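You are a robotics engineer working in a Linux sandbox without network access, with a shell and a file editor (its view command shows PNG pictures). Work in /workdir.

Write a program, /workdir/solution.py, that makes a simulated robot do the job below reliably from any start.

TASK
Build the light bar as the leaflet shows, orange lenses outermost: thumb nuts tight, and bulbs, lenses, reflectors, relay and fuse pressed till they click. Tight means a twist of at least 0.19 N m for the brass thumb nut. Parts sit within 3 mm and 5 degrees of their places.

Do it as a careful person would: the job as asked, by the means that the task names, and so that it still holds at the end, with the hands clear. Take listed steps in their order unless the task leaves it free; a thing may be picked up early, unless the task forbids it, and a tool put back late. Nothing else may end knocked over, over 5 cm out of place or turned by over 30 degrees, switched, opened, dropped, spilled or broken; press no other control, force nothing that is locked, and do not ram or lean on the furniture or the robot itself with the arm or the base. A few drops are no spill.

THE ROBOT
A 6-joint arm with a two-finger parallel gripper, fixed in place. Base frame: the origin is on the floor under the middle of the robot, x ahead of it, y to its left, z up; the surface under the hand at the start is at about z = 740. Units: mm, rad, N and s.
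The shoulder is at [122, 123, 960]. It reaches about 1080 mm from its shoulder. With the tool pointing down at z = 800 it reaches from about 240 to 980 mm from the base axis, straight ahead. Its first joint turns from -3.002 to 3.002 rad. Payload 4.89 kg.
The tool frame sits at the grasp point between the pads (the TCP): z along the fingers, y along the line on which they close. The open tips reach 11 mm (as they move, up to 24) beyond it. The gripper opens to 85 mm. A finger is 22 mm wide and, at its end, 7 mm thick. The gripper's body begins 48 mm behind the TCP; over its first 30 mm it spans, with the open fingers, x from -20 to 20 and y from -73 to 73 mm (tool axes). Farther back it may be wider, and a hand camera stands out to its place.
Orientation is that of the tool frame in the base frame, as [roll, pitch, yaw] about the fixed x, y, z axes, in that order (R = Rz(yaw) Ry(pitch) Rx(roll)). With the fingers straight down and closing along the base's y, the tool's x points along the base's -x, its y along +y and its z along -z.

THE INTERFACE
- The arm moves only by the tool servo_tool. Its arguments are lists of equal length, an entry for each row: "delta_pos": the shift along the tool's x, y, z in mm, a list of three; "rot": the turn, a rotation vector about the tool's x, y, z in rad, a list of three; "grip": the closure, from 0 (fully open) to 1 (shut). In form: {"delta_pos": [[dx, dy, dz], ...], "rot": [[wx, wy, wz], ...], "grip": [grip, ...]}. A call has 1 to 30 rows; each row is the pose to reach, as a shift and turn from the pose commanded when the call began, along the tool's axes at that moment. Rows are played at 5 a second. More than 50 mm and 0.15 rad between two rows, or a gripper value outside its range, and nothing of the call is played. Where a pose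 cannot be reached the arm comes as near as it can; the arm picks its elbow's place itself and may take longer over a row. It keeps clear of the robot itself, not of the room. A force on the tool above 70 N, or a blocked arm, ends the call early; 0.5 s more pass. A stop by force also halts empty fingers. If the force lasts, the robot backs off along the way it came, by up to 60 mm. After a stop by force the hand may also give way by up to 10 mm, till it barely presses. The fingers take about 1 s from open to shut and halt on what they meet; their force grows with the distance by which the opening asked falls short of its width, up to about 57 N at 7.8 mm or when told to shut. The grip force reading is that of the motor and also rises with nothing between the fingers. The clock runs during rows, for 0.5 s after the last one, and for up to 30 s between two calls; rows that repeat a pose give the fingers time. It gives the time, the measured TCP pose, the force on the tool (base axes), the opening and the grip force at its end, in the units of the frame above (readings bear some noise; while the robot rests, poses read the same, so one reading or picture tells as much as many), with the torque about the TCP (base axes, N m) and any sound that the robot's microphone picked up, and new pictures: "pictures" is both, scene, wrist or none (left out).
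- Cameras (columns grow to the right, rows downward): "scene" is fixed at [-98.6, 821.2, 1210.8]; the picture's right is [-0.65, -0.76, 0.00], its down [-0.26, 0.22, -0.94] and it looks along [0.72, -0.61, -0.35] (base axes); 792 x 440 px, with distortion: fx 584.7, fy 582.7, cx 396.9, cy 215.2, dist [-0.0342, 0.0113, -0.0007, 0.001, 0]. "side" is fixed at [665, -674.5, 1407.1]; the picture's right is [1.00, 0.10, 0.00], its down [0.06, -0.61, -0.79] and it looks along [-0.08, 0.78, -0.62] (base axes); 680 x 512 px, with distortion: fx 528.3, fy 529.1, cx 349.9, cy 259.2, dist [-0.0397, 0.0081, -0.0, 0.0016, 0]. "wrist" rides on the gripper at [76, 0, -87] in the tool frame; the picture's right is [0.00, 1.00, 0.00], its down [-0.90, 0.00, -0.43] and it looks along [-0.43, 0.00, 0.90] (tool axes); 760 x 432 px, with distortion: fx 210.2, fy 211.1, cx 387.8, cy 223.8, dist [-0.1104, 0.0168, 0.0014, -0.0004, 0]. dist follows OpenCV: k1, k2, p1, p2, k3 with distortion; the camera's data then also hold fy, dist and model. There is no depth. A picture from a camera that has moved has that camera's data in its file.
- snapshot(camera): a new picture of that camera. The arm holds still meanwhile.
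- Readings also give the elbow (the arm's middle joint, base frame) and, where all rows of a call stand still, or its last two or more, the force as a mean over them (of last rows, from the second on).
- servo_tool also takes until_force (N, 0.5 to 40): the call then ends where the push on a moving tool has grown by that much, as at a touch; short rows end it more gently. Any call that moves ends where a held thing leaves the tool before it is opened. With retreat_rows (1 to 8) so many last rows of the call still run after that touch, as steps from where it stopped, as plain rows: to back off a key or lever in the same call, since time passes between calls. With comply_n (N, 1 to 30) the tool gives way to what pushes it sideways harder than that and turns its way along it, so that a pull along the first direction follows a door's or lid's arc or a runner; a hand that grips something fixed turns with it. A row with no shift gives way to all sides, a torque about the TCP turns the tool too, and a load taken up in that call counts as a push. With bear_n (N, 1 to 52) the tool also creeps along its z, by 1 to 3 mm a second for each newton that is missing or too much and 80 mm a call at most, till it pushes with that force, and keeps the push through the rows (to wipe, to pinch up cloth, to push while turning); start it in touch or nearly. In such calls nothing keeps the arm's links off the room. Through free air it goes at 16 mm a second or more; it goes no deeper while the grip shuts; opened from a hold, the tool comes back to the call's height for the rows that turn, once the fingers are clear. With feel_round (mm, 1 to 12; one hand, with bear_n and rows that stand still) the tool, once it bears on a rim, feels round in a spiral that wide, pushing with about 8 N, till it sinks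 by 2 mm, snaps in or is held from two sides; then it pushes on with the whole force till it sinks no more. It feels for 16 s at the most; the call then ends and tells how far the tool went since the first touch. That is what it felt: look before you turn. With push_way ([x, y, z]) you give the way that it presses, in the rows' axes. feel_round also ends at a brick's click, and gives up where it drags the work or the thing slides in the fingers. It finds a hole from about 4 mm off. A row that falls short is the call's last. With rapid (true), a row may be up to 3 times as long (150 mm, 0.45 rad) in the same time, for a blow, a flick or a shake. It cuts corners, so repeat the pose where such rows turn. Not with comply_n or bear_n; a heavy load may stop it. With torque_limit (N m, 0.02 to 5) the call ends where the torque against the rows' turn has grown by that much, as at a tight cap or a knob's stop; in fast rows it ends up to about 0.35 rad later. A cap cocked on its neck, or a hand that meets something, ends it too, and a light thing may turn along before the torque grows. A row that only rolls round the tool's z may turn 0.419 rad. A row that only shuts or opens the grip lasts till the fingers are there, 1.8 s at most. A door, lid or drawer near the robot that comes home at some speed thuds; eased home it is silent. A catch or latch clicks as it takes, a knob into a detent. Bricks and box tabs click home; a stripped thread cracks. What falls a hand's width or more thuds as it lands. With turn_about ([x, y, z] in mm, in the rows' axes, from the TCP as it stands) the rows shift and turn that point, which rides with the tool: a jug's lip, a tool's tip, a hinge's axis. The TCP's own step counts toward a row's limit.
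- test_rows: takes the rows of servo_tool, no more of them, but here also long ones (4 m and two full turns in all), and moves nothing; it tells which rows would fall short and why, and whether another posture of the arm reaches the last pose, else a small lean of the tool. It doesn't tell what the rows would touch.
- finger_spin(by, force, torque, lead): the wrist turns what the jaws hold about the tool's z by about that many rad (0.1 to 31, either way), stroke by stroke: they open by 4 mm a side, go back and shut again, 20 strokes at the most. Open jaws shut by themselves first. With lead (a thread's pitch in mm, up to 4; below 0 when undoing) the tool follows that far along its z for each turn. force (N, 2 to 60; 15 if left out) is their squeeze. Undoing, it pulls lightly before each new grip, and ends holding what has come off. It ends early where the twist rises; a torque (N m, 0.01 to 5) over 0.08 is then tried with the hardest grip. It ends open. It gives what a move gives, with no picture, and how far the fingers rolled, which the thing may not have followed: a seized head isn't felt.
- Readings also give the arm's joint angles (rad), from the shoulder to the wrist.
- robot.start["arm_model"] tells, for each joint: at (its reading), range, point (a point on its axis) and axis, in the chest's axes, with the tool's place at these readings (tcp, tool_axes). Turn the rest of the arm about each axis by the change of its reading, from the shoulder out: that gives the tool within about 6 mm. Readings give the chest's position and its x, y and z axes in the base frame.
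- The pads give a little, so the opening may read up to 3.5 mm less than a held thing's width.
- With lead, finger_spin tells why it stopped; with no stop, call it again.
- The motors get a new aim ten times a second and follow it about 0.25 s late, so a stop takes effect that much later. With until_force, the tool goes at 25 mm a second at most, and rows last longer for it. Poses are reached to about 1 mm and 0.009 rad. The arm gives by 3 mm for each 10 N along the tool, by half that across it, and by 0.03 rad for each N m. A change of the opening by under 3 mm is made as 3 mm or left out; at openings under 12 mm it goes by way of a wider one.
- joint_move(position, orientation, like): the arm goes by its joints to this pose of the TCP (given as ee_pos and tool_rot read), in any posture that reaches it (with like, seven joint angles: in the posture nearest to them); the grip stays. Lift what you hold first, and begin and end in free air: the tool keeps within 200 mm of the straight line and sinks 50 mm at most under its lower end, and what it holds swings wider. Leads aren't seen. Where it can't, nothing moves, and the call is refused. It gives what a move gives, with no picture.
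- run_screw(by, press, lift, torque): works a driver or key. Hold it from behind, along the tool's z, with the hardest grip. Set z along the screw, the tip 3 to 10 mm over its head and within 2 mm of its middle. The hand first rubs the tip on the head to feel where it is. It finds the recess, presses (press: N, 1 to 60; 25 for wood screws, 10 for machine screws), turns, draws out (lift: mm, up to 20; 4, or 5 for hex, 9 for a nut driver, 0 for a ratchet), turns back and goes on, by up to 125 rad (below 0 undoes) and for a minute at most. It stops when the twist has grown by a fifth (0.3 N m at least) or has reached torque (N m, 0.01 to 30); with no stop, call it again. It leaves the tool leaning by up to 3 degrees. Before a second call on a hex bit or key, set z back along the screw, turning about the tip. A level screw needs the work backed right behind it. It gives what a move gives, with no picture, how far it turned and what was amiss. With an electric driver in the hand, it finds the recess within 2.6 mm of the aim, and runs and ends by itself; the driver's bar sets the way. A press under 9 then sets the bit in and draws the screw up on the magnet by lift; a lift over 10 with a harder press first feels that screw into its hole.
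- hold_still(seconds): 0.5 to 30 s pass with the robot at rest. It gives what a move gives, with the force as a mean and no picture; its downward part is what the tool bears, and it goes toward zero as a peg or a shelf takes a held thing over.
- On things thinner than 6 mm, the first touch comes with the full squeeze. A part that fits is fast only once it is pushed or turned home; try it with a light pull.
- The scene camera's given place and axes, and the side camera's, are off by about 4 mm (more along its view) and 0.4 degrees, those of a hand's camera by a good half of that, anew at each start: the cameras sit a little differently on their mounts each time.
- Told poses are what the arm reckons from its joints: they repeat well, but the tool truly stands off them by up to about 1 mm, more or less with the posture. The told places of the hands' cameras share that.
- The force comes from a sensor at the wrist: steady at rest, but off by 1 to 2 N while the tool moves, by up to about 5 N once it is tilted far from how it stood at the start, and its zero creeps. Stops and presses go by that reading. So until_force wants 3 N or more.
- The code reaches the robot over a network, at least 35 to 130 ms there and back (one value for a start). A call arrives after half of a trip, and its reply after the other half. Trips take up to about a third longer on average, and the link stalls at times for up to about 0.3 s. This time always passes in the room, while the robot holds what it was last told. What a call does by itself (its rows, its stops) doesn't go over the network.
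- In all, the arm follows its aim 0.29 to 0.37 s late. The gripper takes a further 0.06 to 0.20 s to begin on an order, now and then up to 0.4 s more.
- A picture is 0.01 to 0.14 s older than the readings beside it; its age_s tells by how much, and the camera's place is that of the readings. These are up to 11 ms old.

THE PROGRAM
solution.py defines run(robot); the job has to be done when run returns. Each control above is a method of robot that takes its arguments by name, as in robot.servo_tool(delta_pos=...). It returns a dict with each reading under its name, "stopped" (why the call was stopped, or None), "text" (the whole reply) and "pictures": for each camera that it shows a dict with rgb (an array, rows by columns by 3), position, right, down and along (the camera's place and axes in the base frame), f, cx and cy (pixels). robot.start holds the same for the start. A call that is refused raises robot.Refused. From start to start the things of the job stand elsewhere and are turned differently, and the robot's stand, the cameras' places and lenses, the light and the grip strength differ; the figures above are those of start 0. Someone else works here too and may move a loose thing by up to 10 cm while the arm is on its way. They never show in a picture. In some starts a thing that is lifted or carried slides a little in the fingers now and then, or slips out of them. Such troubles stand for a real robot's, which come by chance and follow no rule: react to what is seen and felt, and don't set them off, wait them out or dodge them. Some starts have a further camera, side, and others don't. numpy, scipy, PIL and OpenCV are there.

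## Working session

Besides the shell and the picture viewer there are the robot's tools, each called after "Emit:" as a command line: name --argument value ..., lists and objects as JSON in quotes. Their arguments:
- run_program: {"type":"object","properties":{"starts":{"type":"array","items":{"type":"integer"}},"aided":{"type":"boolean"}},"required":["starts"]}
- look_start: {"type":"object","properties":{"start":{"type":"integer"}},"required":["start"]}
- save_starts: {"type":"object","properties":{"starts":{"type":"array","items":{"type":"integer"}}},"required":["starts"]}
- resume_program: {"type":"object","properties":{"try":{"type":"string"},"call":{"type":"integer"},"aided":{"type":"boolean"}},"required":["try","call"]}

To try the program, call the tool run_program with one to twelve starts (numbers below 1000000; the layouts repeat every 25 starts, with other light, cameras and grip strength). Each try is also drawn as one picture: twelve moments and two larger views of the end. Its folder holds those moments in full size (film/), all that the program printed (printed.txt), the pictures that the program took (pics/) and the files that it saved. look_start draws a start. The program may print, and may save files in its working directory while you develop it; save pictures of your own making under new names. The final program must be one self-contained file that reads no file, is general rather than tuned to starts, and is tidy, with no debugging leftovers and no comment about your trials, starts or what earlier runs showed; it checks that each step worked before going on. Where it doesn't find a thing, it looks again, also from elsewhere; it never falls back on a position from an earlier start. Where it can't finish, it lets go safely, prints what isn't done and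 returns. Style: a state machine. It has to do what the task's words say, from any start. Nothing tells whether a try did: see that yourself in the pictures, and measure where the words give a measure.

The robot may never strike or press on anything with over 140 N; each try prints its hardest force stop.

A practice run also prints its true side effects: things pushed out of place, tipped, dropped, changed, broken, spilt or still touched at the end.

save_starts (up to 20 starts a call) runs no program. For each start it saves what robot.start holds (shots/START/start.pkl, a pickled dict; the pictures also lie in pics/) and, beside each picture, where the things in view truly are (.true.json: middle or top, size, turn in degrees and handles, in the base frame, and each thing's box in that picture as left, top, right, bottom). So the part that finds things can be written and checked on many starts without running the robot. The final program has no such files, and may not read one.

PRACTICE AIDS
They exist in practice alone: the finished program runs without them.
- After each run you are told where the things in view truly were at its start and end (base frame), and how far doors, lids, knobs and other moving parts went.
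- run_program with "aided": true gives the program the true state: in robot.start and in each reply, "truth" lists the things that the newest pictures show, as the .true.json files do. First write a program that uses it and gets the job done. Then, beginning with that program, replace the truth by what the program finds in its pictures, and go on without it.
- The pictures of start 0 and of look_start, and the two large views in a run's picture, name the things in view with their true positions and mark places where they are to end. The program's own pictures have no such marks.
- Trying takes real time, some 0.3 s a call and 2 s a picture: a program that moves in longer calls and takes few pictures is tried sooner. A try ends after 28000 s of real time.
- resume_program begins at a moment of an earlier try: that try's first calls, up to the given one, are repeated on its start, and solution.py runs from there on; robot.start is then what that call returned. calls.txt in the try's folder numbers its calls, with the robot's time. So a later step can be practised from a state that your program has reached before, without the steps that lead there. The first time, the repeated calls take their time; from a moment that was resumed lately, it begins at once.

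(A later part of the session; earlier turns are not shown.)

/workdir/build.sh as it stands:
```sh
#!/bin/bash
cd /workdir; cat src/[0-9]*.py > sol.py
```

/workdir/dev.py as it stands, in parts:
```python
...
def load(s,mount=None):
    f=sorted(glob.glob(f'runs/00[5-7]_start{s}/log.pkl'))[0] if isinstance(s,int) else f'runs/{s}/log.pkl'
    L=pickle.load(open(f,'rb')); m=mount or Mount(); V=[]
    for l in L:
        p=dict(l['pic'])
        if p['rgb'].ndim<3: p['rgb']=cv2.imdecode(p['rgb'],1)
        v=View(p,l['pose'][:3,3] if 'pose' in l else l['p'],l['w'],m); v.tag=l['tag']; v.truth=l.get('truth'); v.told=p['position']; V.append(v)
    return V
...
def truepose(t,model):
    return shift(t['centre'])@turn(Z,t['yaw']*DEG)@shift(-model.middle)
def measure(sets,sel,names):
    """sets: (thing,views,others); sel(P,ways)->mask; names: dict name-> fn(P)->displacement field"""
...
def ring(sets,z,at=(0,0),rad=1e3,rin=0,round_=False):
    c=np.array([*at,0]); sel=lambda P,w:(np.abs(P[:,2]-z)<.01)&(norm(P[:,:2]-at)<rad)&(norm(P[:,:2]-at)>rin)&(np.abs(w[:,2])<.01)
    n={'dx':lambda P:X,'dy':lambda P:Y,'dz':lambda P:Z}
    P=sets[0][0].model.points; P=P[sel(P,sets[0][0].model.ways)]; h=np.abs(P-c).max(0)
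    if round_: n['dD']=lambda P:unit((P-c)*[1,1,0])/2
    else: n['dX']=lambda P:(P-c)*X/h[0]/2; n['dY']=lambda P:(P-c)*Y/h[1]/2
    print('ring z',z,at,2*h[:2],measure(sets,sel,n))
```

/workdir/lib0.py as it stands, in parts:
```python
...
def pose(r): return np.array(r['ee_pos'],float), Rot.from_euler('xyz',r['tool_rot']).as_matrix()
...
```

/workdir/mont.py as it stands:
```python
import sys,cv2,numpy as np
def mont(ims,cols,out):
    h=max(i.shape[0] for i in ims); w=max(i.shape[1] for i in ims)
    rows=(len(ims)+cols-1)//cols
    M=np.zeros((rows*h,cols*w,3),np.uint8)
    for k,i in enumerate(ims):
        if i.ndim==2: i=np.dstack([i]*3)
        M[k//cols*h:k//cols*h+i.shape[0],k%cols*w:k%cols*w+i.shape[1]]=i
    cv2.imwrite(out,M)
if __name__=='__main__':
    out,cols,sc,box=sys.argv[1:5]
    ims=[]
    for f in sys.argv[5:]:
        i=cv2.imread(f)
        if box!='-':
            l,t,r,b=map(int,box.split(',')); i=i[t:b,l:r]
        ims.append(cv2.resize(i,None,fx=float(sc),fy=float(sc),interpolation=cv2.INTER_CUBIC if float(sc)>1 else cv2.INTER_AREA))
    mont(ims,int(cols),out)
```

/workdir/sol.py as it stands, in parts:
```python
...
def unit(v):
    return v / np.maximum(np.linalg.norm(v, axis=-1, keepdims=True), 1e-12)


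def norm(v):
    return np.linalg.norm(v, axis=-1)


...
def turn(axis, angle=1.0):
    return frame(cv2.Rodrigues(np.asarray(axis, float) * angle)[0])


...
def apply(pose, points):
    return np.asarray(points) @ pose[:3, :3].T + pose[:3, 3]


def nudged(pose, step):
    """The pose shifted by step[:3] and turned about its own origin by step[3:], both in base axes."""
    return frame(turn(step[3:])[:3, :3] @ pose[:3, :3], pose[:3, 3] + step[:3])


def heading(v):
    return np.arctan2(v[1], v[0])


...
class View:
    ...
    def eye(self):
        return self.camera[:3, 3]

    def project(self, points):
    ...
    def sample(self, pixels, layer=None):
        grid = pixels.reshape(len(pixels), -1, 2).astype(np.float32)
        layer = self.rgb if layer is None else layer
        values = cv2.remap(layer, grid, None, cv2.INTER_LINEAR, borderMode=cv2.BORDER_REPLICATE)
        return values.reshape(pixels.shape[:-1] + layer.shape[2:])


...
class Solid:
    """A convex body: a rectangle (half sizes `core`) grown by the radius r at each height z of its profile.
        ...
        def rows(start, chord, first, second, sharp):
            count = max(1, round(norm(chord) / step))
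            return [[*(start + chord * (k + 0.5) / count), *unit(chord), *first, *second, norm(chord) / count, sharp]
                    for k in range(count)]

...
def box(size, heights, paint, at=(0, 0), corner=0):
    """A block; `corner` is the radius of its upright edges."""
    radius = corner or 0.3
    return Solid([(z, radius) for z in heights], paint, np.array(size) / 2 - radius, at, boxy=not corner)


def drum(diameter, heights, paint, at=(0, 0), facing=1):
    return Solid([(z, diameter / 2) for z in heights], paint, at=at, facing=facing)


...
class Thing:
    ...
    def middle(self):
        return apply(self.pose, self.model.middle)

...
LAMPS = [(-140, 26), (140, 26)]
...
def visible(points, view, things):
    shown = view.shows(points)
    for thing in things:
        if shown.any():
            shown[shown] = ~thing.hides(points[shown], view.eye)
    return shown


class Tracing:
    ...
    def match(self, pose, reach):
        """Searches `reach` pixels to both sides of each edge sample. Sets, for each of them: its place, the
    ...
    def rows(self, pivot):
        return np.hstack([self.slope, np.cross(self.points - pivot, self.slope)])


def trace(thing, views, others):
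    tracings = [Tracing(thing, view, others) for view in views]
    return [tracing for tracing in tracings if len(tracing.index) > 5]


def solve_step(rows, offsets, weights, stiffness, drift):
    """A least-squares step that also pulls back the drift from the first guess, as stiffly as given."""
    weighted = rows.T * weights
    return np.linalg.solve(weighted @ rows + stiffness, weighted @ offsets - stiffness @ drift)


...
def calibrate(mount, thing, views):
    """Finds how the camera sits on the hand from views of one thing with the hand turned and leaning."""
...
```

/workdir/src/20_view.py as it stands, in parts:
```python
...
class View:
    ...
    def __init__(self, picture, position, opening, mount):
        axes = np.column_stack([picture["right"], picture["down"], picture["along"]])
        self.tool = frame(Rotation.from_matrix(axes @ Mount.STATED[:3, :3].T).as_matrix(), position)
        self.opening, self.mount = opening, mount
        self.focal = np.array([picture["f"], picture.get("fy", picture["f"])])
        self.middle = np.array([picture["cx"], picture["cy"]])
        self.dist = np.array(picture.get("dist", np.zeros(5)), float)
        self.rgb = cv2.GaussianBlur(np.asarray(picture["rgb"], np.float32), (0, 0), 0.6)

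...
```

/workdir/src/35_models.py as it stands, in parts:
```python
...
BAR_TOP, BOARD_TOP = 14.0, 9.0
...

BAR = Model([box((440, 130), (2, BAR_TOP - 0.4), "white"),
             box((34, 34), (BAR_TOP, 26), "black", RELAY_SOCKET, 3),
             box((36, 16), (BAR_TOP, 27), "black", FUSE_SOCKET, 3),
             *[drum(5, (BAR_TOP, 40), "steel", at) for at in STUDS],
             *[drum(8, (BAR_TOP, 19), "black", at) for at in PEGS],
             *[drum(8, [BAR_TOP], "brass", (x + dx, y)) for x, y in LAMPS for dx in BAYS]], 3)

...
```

```bash
cd /workdir; python3 - <<'EOF'
s=open('src/35_models.py').read()
s=s.replace('box((440, 130), (2, BAR_TOP - 0.4), "white")','Solid([(2, 2), (12, 2), (13.4, 1.4), (BAR_TOP, 0.1)], "white", (218, 63), boxy=True, soft=(0, 1, 3))').replace('(BAR_TOP, 26)','(BAR_TOP, 26.5)').replace('(BAR_TOP, 27)','(BAR_TOP, 27.5)').replace('drum(8, [BAR_TOP]','drum(7.6, [BAR_TOP]')
open('src/35_models.py','w').write(s)
EOF
./build.sh; cat > t3.py <<'EOF'
from dev import *
def cal(mount,thing,views,intr):
    sig=[10,10,3,.01,.01,.1,3,3,3,.01,.01,.01]+([3,3,3,3,.01,.01,.003,.003] if intr else [1e-6]*8)
    S=np.diag(np.array(sig)**-2.); drift=np.zeros(20)
    for reach in (10,8,6,4,3,2,2,2,2,2,2):
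        T=[t.match(thing.pose,reach) for t in trace(thing,views,())]; R=[]
        for t in T:
            v=t.view; p0=v.project(t.points); al=unit(v.project(t.points+.1*t.model.ways[t.index]@thing.pose[:3,:3].T)-p0); ac=al[:,::-1]*[1,-1]; cols=[]
            for arr,i,e in [(v.focal,0,.1),(v.focal,1,.1),(v.middle,0,.1),(v.middle,1,.1)]+[(v.dist,k,1e-4) for k in range(4)]:
                arr[i]+=e; cols.append(((v.project(t.points)-p0)*ac).sum(1)/e); arr[i]-=e
            R.append(np.hstack([t.rows(thing.pose[:3,3]),-t.rows(v.eye)@np.kron(np.eye(2),v.tool[:3,:3]),np.array(cols).T]))
        o=np.concatenate([t.offset for t in T]); w=np.concatenate([t.weight for t in T])
        st=solve_step(np.vstack(R),o,w,S,drift); drift+=st
        thing.pose,mount.pose=nudged(thing.pose,st[:6]),nudged(mount.pose,st[6:12])
        for v in views: v.focal+=st[12:14]; v.middle+=st[14:16]; v.dist[:4]+=st[16:]
    return drift,np.sqrt((w*o*o).sum()/w.sum())
if __name__=='__main__':
  for s in range(7):
    for intr in (0,1):
        V=load(s); bar=Thing(BAR,truepose(V[0].truth[0],BAR)); m=V[0].mount; B=[v for v in V if v.tag!='over' and norm(v.eye-bar.middle)<360]
        if not intr and s<3: print(V[0].focal,V[0].middle,V[0].dist*100)
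        d,r=cal(m,bar,B,intr)
        print(s,f'{r:.3f} bar',d[:3],1000*d[3:5],'mount',d[6:9],1000*d[9:12],*(('f,c',d[12:16],1000*d[16:]) if intr else ()))
EOF
python3 t3.py
```

```text
[210.2 211.1] [387.8 223.8] [-11.04   1.68   0.14  -0.04   0.  ]
0 0.375 bar [ 0.6  -0.7  -0.14] [ 0.33 -6.16] mount [-0.01  0.75 -2.24] [4.95 0.53 1.46]
0 0.346 bar [ 0.6  -0.65  0.25] [ 0.87 -4.74] mount [-0.73  0.27 -0.69] [3.66 7.58 0.82] f,c [-1.78 -2.32 -0.21 -1.72] [ 3.54 -0.9   0.31  0.58]
[210.2 211.1] [387.8 223.8] [-11.04   1.68   0.14  -0.04   0.  ]
1 0.379 bar [-0.37  0.54 -0.7 ] [ 1.21 -3.95] mount [-1.67  2.21  2.43] [-0.8  -0.44  1.25]
1 0.362 bar [-0.38  0.57 -0.18] [ 1.44 -3.17] mount [-2.55  1.42  3.53] [-0.11  4.94  1.75] f,c [-1.87 -2.25 -0.98 -1.08] [ 4.03 -1.12  0.39  0.2 ]
[210.2 211.1] [387.8 223.8] [-11.04   1.68   0.14  -0.04   0.  ]
2 0.376 bar [-0.26 -0.58  0.41] [ 0.53 -5.74] mount [ 1.35 -0.45 -0.09] [0.71 1.28 2.55]
2 0.353 bar [-0.27 -0.56  1.16] [ 0.91 -3.35] mount [ 0.34 -1.19  2.01] [-0.83 10.51  1.99] f,c [-2.82 -3.16 -0.44 -2.25] [ 4.75 -1.33  0.35  0.72]
3 0.362 bar [-0.55  0.12 -0.26] [-0.61 -2.76] mount [-1.79  2.24  1.68] [-0.5  -1.56  2.4 ]
3 0.346 bar [-0.54  0.13  0.06] [-0.05 -2.77] mount [-2.19  1.38  2.83] [-0.37  3.99  2.65] f,c [-1.76 -1.78 -0.94 -1.39] [ 3.94 -0.87  0.08  0.39]
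4 0.373 bar [-0.11 -0.75 -0.25] [-0.67 -3.87] mount [0.57 0.52 0.54] [ 2.54 -0.6   1.72]
4 0.353 bar [-0.11 -0.74  0.21] [ 0.11 -3.41] mount [-0.12 -0.22  2.18] [0.7  6.04 1.13] f,c [-2.05 -2.36 -0.34 -1.72] [ 3.35 -0.85  0.42  0.6 ]
5 0.391 bar [-0.01 -1.41 -0.42] [ 2.28 -0.77] mount [0.46 1.95 2.77] [-0.09 -4.83  2.31]
5 0.369 bar [-0.   -1.37  0.08] [ 2.73 -0.69] mount [-0.26  1.34  4.63] [-2.42  4.69  1.71] f,c [-2.42 -2.54 -0.18 -2.27] [ 3.57 -1.05 -0.21  0.73]
6 0.390 bar [ 0.59 -0.56  0.86] [ 0.09 -3.36] mount [-2.36 -0.29 -1.07] [0.24 2.33 0.79]
6 0.365 bar [ 0.58 -0.54  1.31] [ 0.22 -0.75] mount [-2.77 -0.64  0.7 ] [-0.6  10.8   0.42] f,c [-1.79 -2.2  -0.21 -2.37] [ 3.24 -0.91  0.28  0.42]
```

```bash
cd /workdir; cat > t4.py <<'EOF'
from dev import *
from scipy.optimize import least_squares
import scipy.sparse as sp
F=[(-166,26,7,7),(-114,26,7,7),(114,26,7,7),(166,26,7,7),(-194,-40,20,10),(194,-40,20,10),(-14,-50,13,7),(14,-50,13,7)]
data=[];ST=[]
for s in range(25):
    V=load(s); bar=Thing(BAR,truepose(V[0].truth[0],BAR)); m=V[0].mount; B=[v for v in V if v.tag!='over' and norm(v.eye-bar.middle)<440]
    calibrate(m,bar,B); ST.append((m,bar,B))
    for j,v in enumerate(B):
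        for k,(x,y,a,b) in enumerate(F):
            G=apply(bar.pose,np.stack(np.broadcast_arrays(x+np.arange(-a,a+.1,.25)[None],y+np.arange(-b,b+.1,.25)[:,None],14.),-1))
            if not visible(G[::8,::8].reshape(-1,3),v,[bar]).all() or norm(G[0,0]-v.eye)>330: continue
            I=v.sample(v.project(G))
            I=(I[...,0]-I[...,2]) if k<4 else -I.mean(-1)
            I=I-np.median(I); 
            if I.max()<12: continue
            data.append([s,j,k,(I/I.std()).astype(np.float32),np.zeros(2),0])
        v.rgb=v.rgb[:1,:1].copy()
for it in range(3):
  for k in range(8):
    D=[d for d in data if d[2]==k]; T=np.mean([cv2.warpAffine(d[3],np.array([[1,0,-d[4][0]],[0,1,-d[4][1]]]),d[3].shape[::-1]) for d in D],0).astype(np.float32)
    for d in D:
        try: c,W=cv2.findTransformECC(T,d[3],np.array([[1,0,d[4][0]],[0,1,d[4][1]]],np.float32),cv2.MOTION_TRANSLATION,(3,50,1e-5),None,5); d[4]=W[:,2].astype(float); d[5]=c
        except: d[5]=0
obs=[(s,j,k,ST[s][2][j].project(apply(ST[s][1].pose,[F[k][0]+o[0]/4,F[k][1]+o[1]/4,14]))) for s,j,k,_,o,c in data if c>.85]
pickle.dump((obs,[(m,b.pose,B) for m,b,B in ST],F),open('ba.pkl','wb')); print(len(obs),len(data))
EOF
python3 t4.py; cat > t5.py <<'EOF'
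from dev import *
import scipy.sparse as sp, scipy.sparse.linalg as sl
obs,ST,F=pickle.load(open('ba.pkl','rb'))
vid={}; 
for s,j,k,p in obs: vid.setdefault((s,j),len(vid))
S=np.array([o[0] for o in obs]);K=np.array([o[2] for o in obs]);J=np.array([vid[o[:2]] for o in obs]);U=np.array([o[3] for o in obs])
TT=np.array([ST[s][2][j].tool for s,j in vid]); MM=np.array([x[0].pose for x in ST]); BB=np.array([x[1] for x in ST]); v0=ST[0][2][0]
for b in BB: b[:3,:3]=turn(Z,heading(b[:3,0]))[:3,:3]
TOLD=np.array([ST[s][2][j].told for s,j in vid])
def rv(w,p): return Rotation.from_rotvec(w).apply(p)
def run(intr,mode,sv=(.3,.001),tilt=.001):
    T=TT.copy()
    if mode=='cam': T[:,:3,3]=TOLD-T[:,:3,:3]@[75.6,0,-87.1]
    def f(P):
        I,Fp,Bp,Mp,Vp=P
        p=np.array([[x[0],x[1],14] for x in F])[K]+Fp[K]
        p=rv(Bp[S,3:],np.einsum('nij,nj->ni',BB[S,:3,:3],p))+BB[S,:3,3]+Bp[S,:3]
        p=rv(-Vp[J,3:],p-T[J,:3,3]-Vp[J,:3]); p=np.einsum('nji,nj->ni',T[J,:3,:3],p)
        p=rv(-Mp[S,3:],p-MM[S,:3,3]-Mp[S,:3]); p=np.einsum('nji,nj->ni',MM[S,:3,:3],p); I=I[0]
        Kk=np.array([[v0.focal[0]+I[0],0,v0.middle[0]+I[2]],[0,v0.focal[1]+I[1],v0.middle[1]+I[3]],[0,0,1]])
        return (cv2.projectPoints(p,np.zeros(3),np.zeros(3),Kk,v0.dist+np.r_[I[4:],0])[0][:,0]-U).ravel()
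    P=[np.zeros((1,8)),np.zeros((8,3)),np.zeros((25,6)),np.zeros((25,6)),np.zeros((len(vid),6))]
    sig=[[3,3,3,3,.01,.01,.003,.003] if intr else [1e-7]*8,[1,1,.1],[3,3,3,tilt,tilt,.03],[5,5,5,.02,.02,.02],[sv[0]]*3+[sv[1]]*3]
    idx=[0*S,K,S,S,J]; pr=np.concatenate([np.tile(np.array(g)**-2.,len(p)) for g,p in zip(sig,P)])
    for it in range(6):
        r=f(P); bl=[]
        for p,ix in zip(P,idx):
            n=p.shape[1]; vals=[]
            for c in range(n):
                p[:,c]+=1e-5; vals.append((f(P)-r)/1e-5); p[:,c]-=1e-5
            bl.append(sp.csr_matrix((np.array(vals).T.ravel(),(np.repeat(np.arange(len(r)),n),(np.repeat(ix,2)[:,None]*n+np.arange(n)).ravel())),shape=(len(r),p.size)))
        A=sp.hstack(bl); w=1/(.15**2+(r**2/4 if it else 0*r)); x=np.concatenate([p.ravel() for p in P])
        x=x+sl.spsolve((A.T@sp.diags(w)@A+sp.diags(pr)).tocsc(),-A.T@(w*r)-pr*x); o=0
        for p in P: p[:]=x[o:o+p.size].reshape(p.shape); o+=p.size
    print(intr,mode,sv,'med res',np.median(np.abs(f(P))).round(3),'intr',P[0][0,:4],1000*P[0][0,4:],'view sd',P[4].std(0)*[1,1,1,1e3,1e3,1e3],'barz',(BB[:,2,3]+P[2][:,2]).mean().round(2),(BB[:,2,3]+P[2][:,2]).std().round(2),'mount',(MM[:,:3,3]+P[3][:,:3]).mean(0),(MM[:,:3,3]+P[3][:,:3]).std(0),'tilt',1e3*P[2][:,3:5].mean(0),'dots dx',P[1][:4,0])
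    return P
run(0,'ee');run(0,'cam');P=run(1,'ee');run(1,'cam');run(1,'ee',(.01,1e-5));run(1,'cam',(.01,1e-5))
EOF
python3 t5.py
```

```text
1982 1984
0 ee (0.3, 0.001) med res 0.037 intr [ 0. -0. -0. -0.] [0. 0. 0. 0.] view sd [0.1  0.12 0.11 0.29 0.19 0.34] barz 740.35 0.42 mount [ 76.21   0.62 -87.46] [1.52 1.18 1.73] tilt [-0.04  0.03] dots dx [ 0.17  0.13 -0.08 -0.16]
0 cam (0.3, 0.001) med res 0.037 intr [ 0. -0. -0. -0.] [0. 0. 0. 0.] view sd [0.1  0.12 0.11 0.3  0.19 0.34] barz 741.37 0.44 mount [ 76.03   0.58 -87.55] [1.52 1.17 1.78] tilt [-0.02  0.02] dots dx [ 0.19  0.15 -0.07 -0.15]
1 ee (0.3, 0.001) med res 0.035 intr [ 0.25  0.25 -0.47 -0.53] [-0.38  0.22  0.11  0.12] view sd [0.1  0.11 0.1  0.28 0.18 0.3 ] barz 740.22 0.42 mount [ 76.58   0.22 -87.37] [1.52 1.18 1.72] tilt [0.   0.09] dots dx [ 0.14  0.1  -0.11 -0.19]
1 cam (0.3, 0.001) med res 0.035 intr [ 0.2   0.22 -0.47 -0.61] [-0.25  0.18  0.15  0.12] view sd [0.1  0.11 0.11 0.29 0.19 0.3 ] barz 741.24 0.44 mount [ 76.41   0.18 -87.4 ] [1.52 1.17 1.77] tilt [0.02 0.07] dots dx [ 0.16  0.12 -0.1  -0.18]
1 ee (0.01, 1e-05) med res 0.093 intr [ 0.11 -0.03 -0.56 -0.3 ] [-0.03  0.05  0.04  0.11] view sd [0. 0. 0. 0. 0. 0.] barz 740.33 0.42 mount [ 76.33   0.17 -87.45] [1.53 1.21 1.71] tilt [0.03 0.05] dots dx [ 0.12  0.09 -0.09 -0.17]
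1 cam (0.01, 1e-05) med res 0.096 intr [ 0.12  0.07 -0.54 -0.48] [0.03 0.04 0.12 0.12] view sd [0. 0. 0. 0. 0. 0.] barz 741.37 0.44 mount [ 76.27   0.11 -87.53] [1.53 1.2  1.76] tilt [0.09 0.07] dots dx [ 0.16  0.11 -0.1  -0.18]
```

```bash
cd /workdir; sed -i 's/self.middle = np.array(\[picture\["cx"\], picture\["cy"\]\])/self.middle = np.array([picture["cx"], picture["cy"]]) - 0.5/' src/20_view.py; ./build.sh
sed -i '$d' t5.py; cat >> t5.py <<'EOF'
v0.middle=v0.middle-.5
P=run(0,'ee',(.2,.0005)); print(P[1])
pickle.dump({s:(nudged(MM[s],P[3][s]),nudged(BB[s],P[2][s])) for s in range(25)},open('mounts_ba.pkl','wb'))
EOF
python3 t5.py; cat >> dev.py <<'EOF'
def loadc(s):
    V=load(s); m,b=pickle.load(open('mounts_ba.pkl','rb'))[s if isinstance(s,int) else int(s.split('start')[1])]; V[0].mount.pose=m
    return V,Thing(BAR,b)
EOF
cat > t1.py <<'EOF'
from dev import *
for gam in (1,2.2):
  sets=[]
  for s in range(0,25,2):
    V,bar=loadc(s); B=[v for v in V if v.tag=='bar']
    for v in B: v.rgb=(200*(v.rgb/200)**gam).astype(np.float32)
    sets.append((bar,B,()))
  print('gamma',gam)
  for z in (2,12,13.4,14):
    for nm,ax in (('x',0),('y',1)):
      for sg in (-1,1):
        try: print(' side',z,nm,sg,measure(sets,lambda P,w:(np.abs(P[:,2]-z)<.01)&(np.abs(w[:,1-ax])>.99)&(sg*P[:,ax]>(215,60)[ax]),{'out':lambda P:sg*np.eye(3)[ax],'dz':lambda P:Z*(z==13.4)}))
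        except Exception as e: pass
  for so in BAR.solids[1:3]+BAR.solids[-1:]:
    for z in so.profile[:,0]: ring(sets,z,tuple(so.middle[:2].round(1).tolist()),25,round_=len(so.rings[0])==24)
  for x,y in LAMPS:
    ring(sets,BAR_TOP,(x+26,y),6,round_=True)
EOF
python3 t1.py
```

```text
0 ee (0.2, 0.0005) med res 0.042 intr [ 0. -0. -0. -0.] [0. 0. 0. 0.] view sd [0.09 0.1  0.09 0.15 0.09 0.15] barz 740.31 0.41 mount [ 76.42   0.28 -87.27] [1.52 1.19 1.72] tilt [0.01 0.08] dots dx [ 0.14  0.11 -0.1  -0.18]
[[ 0.14 -0.07 -0.08]
 [ 0.11 -0.06 -0.08]
 [-0.1  -0.14 -0.1 ]
 [-0.18 -0.16 -0.09]
 [ 0.24 -0.07  0.07]
 [-0.44  0.04  0.06]
 [ 0.12 -0.04  0.09]
 [ 0.12 -0.05  0.15]]
gamma 1
 side 2 y -1 out-1.19 dz+0.00  n=5050 res=0.74
 side 2 y 1 out-1.31 dz+0.00  n=423 res=0.65
 side 12 y -1 out-0.74 dz+0.00  n=4432 res=0.16
 side 12 y 1 out-0.36 dz+0.00  n=2831 res=0.14
 side 13.4 x -1 out-1.19 dz+0.46  n=1768 res=0.17
 side 13.4 x 1 out-0.81 dz-0.09  n=2142 res=0.16
 side 13.4 y -1 out+0.00 dz-1.86  n=11075 res=0.17
 side 13.4 y 1 out+0.12 dz-0.76  n=9646 res=0.14
 side 14 x -1 out-0.16 dz+0.00  n=224 res=0.24
 side 14 x 1 out+1.56 dz+0.00  n=40 res=0.06
ring z 14.0 (0.0, 30.0) [34. 34.] dx-0.20 dy+0.12 dz+0.05 dX-0.24 dY-0.43  n=1821 res=0.17
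ring z 26.5 (0.0, 30.0) [34. 34.] dx-0.06 dy+0.27 dz-0.20 dX-0.13 dY-0.09  n=4366 res=0.23
ring z 14.0 (0.0, -30.0) [36. 16.] dx-0.15 dy+0.13 dz+0.10 dX-0.07 dY-0.14  n=1520 res=0.15
ring z 27.5 (0.0, -30.0) [36. 16.] dx-0.10 dy+0.19 dz-0.31 dX+0.06 dY+0.00  n=3458 res=0.27
ring z 14.0 (140.0, -36.0) [7.86 7.86] dx-0.16 dy+0.01 dz-0.12 dD-0.48  n=889 res=0.26
ring z 19.0 (140.0, -36.0) [7.86 7.86] dx+0.02 dy+0.24 dz+0.06 dD-0.27  n=1800 res=0.33
ring z 14.0 (-114, 26) [7.47 7.47] dx-0.09 dy+0.18 dz-0.06 dD-0.06  n=1483 res=0.14
ring z 14.0 (166, 26) [7.47 7.47] dx-0.03 dy+0.24 dz-0.23 dD-0.04  n=1645 res=0.21
gamma 2.2
 side 2 y -1 out-1.19 dz+0.00  n=5050 res=1.01
 side 2 y 1 out-1.13 dz+0.00  n=423 res=1.07
 side 12 y -1 out-0.98 dz+0.00  n=4432 res=0.15
 side 12 y 1 out-0.57 dz+0.00  n=2831 res=0.14
 side 13.4 x -1 out-1.08 dz+0.07  n=1768 res=0.16
 side 13.4 x 1 out-0.96 dz-0.10  n=2142 res=0.17
 side 13.4 y -1 out-0.25 dz-1.76  n=11075 res=0.18
 side 13.4 y 1 out-0.13 dz-0.68  n=9646 res=0.14
 side 14 x -1 out-1.06 dz+0.00  n=224 res=0.14
 side 14 x 1 out+0.35 dz+0.00  n=40 res=0.05
ring z 14.0 (0.0, 30.0) [34. 34.] dx-0.17 dy+0.14 dz-0.29 dX+0.22 dY+0.10  n=1821 res=0.15
ring z 26.5 (0.0, 30.0) [34. 34.] dx-0.06 dy+0.27 dz+0.14 dX+0.14 dY+0.21  n=4366 res=0.28
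ring z 14.0 (0.0, -30.0) [36. 16.] dx-0.16 dy+0.19 dz-0.22 dX+0.33 dY+0.30  n=1520 res=0.12
ring z 27.5 (0.0, -30.0) [36. 16.] dx-0.11 dy+0.21 dz-0.10 dX+0.43 dY+0.38  n=3458 res=0.27
ring z 14.0 (140.0, -36.0) [7.86 7.86] dx-0.10 dy+0.15 dz-0.42 dD-0.01  n=889 res=0.14
ring z 19.0 (140.0, -36.0) [7.86 7.86] dx-0.04 dy+0.20 dz+0.25 dD+0.02  n=1800 res=0.30
ring z 14.0 (-114, 26) [7.47 7.47] dx-0.09 dy+0.19 dz-0.09 dD+0.43  n=1483 res=0.13
ring z 14.0 (166, 26) [7.47 7.47] dx-0.04 dy+0.23 dz-0.22 dD+0.41  n=1645 res=0.17
```

```bash
cd /workdir && ls && cat build.sh && cat src/00_head.py src/10_kin.py src/20_view.py
```

```text
ba.pkl
build.sh
collect.py
dev.py
dev0.py
lib0.py
mont.py
mounts.pkl
mounts_ba.pkl
pics
runs
shots
sol.py
solution.py
src
start0
t1.py
t2.py
t3.py
t4.py
t5.py
v
#!/bin/bash
cd /workdir; cat src/[0-9]*.py > sol.py
"""Builds the light bar of the leaflet.

Things are found by fitting simple solid models to the pictures of the hand camera. A planner picks grips that
reach a part and its place without touching anything else, and turns parts over where no single grip does.
A state machine takes the parts in the leaflet's order and checks each step by sight, touch and sound.
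Units are mm, rad and N; a pose is a 4 x 4 matrix in the base frame.
"""
import itertools
import re
from dataclasses import dataclass, field
from enum import Enum, auto

import cv2
import numpy as np
from scipy import ndimage
from scipy.spatial import cKDTree
from scipy.spatial.transform import Rotation

TABLE_Z = 740.0
X, Y, Z = np.eye(3)
DEG = np.pi / 180


# ---------------------------------------------------------------- geometry

def unit(v):
    return v / np.maximum(np.linalg.norm(v, axis=-1, keepdims=True), 1e-12)


def norm(v):
    return np.linalg.norm(v, axis=-1)


def wrap(angle):
    return (angle + np.pi) % (2 * np.pi) - np.pi


def frame(rotation=None, origin=(0, 0, 0)):
    pose = np.eye(4)
    if rotation is not None:
        pose[:3, :3] = rotation
    pose[:3, 3] = origin
    return pose


def shift(*offset):
    return frame(None, np.ravel(offset))


def turn(axis, angle=1.0):
    return frame(cv2.Rodrigues(np.asarray(axis, float) * angle)[0])


def rotvec(pose):
    return Rotation.from_matrix(pose[:3, :3]).as_rotvec()


def inverse(pose):
    return frame(pose[:3, :3].T, -pose[:3, :3].T @ pose[:3, 3])


def apply(pose, points):
    return np.asarray(points) @ pose[:3, :3].T + pose[:3, 3]


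def nudged(pose, step):
    """The pose shifted by step[:3] and turned about its own origin by step[3:], both in base axes."""
    return frame(turn(step[3:])[:3, :3] @ pose[:3, :3], pose[:3, 3] + step[:3])


def heading(v):
    return np.arctan2(v[1], v[0])


def angle_between(a, b):
    return np.arccos(np.clip(unit(a) @ unit(b), -1, 1))


DOWN = turn(Y, np.pi)


# ---------------------------------------------------------------- the arm's kinematics

class Kinematics:
    """Elbow-up solutions of the arm. A posture is (base, shoulder, elbow, wrist pitch, wrist yaw, roll)."""

    def __init__(self, start):
        model = start["arm_model"]
        point, axis = np.array(model["point"]), np.array(model["axis"])

        def link(a, b):
            return norm(np.cross(point[b] - point[a], unit(axis[1])))

        self.origin = np.array(start["chest position"]) + point[0]
        self.upper, self.fore, self.wrist = link(1, 3), link(3, 4), link(4, 6)
        self.offset = (point[5] - point[0]) @ unit(axis[1])
        self.wrist = abs((point[6] - point[5]) @ unit(axis[5]))
        self.hand = (model["tcp"] - point[5]) @ unit(axis[6])
        self.low, self.high = np.delete(np.array(model["range"]), 2, axis=0).T + [[0.14], [-0.14]]
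        self.low[2] = 0.3
        self.low[4], self.high[4] = 0.35, np.pi - 0.35

    def solve(self, pose):
        """The posture that reaches the pose with room to spare, or None."""
        along = pose[:3, 2]
        centre = pose[:3, 3] - self.hand * along - self.origin
        span = np.hypot(*centre[:2])
        if span < 2 * self.offset:
            return None
        base = heading(centre) - np.arcsin(self.offset / span)
        out = np.array([np.cos(base), np.sin(base), 0])
        yaw = np.arccos(np.clip(along[1] * out[0] - along[0] * out[1], -1, 1))
        dip = np.arctan2(-along @ out, -along[2])
        spur = np.cos(dip) * out - np.sin(dip) * Z
        r, h = centre @ out - self.wrist * np.cos(dip), centre[2] + self.wrist * np.sin(dip)
        bend = (r * r + h * h - self.upper ** 2 - self.fore ** 2) / (2 * self.upper * self.fore)
        if abs(bend) > 1:
            return None
        elbow = np.arccos(bend)
        shoulder = np.arctan2(r, h) - np.arctan2(self.fore * np.sin(elbow), self.upper + self.fore * bend)
        roll = np.arctan2(pose[:3, 1] @ spur, -pose[:3, 0] @ spur)
        posture = np.array([base, shoulder, elbow, shoulder + elbow - dip, yaw, roll])
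        return posture if np.all((posture > self.low) & (posture < self.high)) else None

    def chain(self, posture):
        """The tool's pose and the middles of the elbow and the three wrist joints."""
        base, shoulder, elbow, pitch, yaw, roll = posture
        out, side = np.array([np.cos(base), np.sin(base), 0]), np.array([-np.sin(base), np.cos(base), 0])
        dip = shoulder + elbow - pitch
        spur, drop = np.cos(dip) * out - np.sin(dip) * Z, -np.sin(dip) * out - np.cos(dip) * Z
        joints = self.origin + np.cumsum([
            self.upper * (np.sin(shoulder) * out + np.cos(shoulder) * Z),
            self.fore * (np.sin(shoulder + elbow) * out + np.cos(shoulder + elbow) * Z),
            self.offset * side, self.wrist * spur], axis=0)
        along, across = np.sin(yaw) * drop + np.cos(yaw) * side, np.sin(yaw) * side - np.cos(yaw) * drop
        axes = [np.sin(roll) * across - np.cos(roll) * spur, np.cos(roll) * across + np.sin(roll) * spur, along]
        return frame(np.column_stack(axes), joints[3] + self.hand * along), joints


# ---------------------------------------------------------------- pictures

def finger_tip(opening):
    """How far the finger tips stand beyond the TCP: they swing forward on their links as they shut."""
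    return np.sqrt(57.5 ** 2 - (opening / 2 - 5.5) ** 2) - 33.0


class Mount:
    """The hand camera's pose in the tool frame; it starts as stated and is then calibrated."""

    STATED = frame(np.column_stack([Y, unit(np.array([-0.9, 0, -0.43])), unit(np.array([-0.43, 0, 0.9]))]),
                   (76, 0, -87))

    def __init__(self):
        self.pose = self.STATED


class View:
    """One picture of the hand camera, with the tool's pose and the fingers' opening at that moment."""

    def __init__(self, picture, position, opening, mount):
        axes = np.column_stack([picture["right"], picture["down"], picture["along"]])
        self.tool = frame(Rotation.from_matrix(axes @ Mount.STATED[:3, :3].T).as_matrix(), position)
        self.opening, self.mount = opening, mount
        self.focal = np.array([picture["f"], picture.get("fy", picture["f"])])
        self.middle = np.array([picture["cx"], picture["cy"]]) - 0.5
        self.dist = np.array(picture.get("dist", np.zeros(5)), float)
        self.rgb = cv2.GaussianBlur(np.asarray(picture["rgb"], np.float32), (0, 0), 0.6)

    @property
    def camera(self):
        return self.tool @ self.mount.pose

    @property
    def eye(self):
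        return self.camera[:3, 3]

    def project(self, points):
        local = apply(inverse(self.camera), points)
        x, y = (np.clip(local[..., i] / np.maximum(local[..., 2], 1.0), -4, 4) for i in (0, 1))
        k1, k2, p1, p2, k3 = self.dist
        r2 = x * x + y * y
        radial = 1 + r2 * (k1 + r2 * (k2 + r2 * k3))
        bent = [x * radial + 2 * p1 * x * y + p2 * (r2 + 2 * x * x),
                y * radial + p1 * (r2 + 2 * y * y) + 2 * p2 * x * y]
        return np.stack(bent, axis=-1) * self.focal + self.middle

    def shows(self, points):
        """Which points lie in the usable part of the picture and aren't hidden by the gripper."""
        local = apply(inverse(self.camera), points)
        pixel = self.project(points)
        inside = (local[..., 2] > 0.55 * norm(local[..., :2])) & np.all(
            (pixel > 5) & (pixel < np.array(self.rgb.shape[1::-1]) - 6), axis=-1)
        eye = self.mount.pose[:3, 3]
        ray = apply(inverse(self.tool), points) - eye
        half, tip = self.opening / 2, finger_tip(self.opening)
        for plane in (-12, -4, 4, 12):
            share = (plane - eye[0]) / np.minimum(ray[..., 0], -1e-6)
            out, back = np.abs(eye[1] + share * ray[..., 1]) - half, tip - eye[2] - share * ray[..., 2]
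            finger = (back > -2) & (out > -2) & (out < 11 + 3 * np.maximum(back - 22, 0))
            inside &= ~((share < 1) & (finger | (back > 52)))
        return inside

    def sample(self, pixels, layer=None):
        grid = pixels.reshape(len(pixels), -1, 2).astype(np.float32)
        layer = self.rgb if layer is None else layer
        values = cv2.remap(layer, grid, None, cv2.INTER_LINEAR, borderMode=cv2.BORDER_REPLICATE)
        return values.reshape(pixels.shape[:-1] + layer.shape[2:])
```

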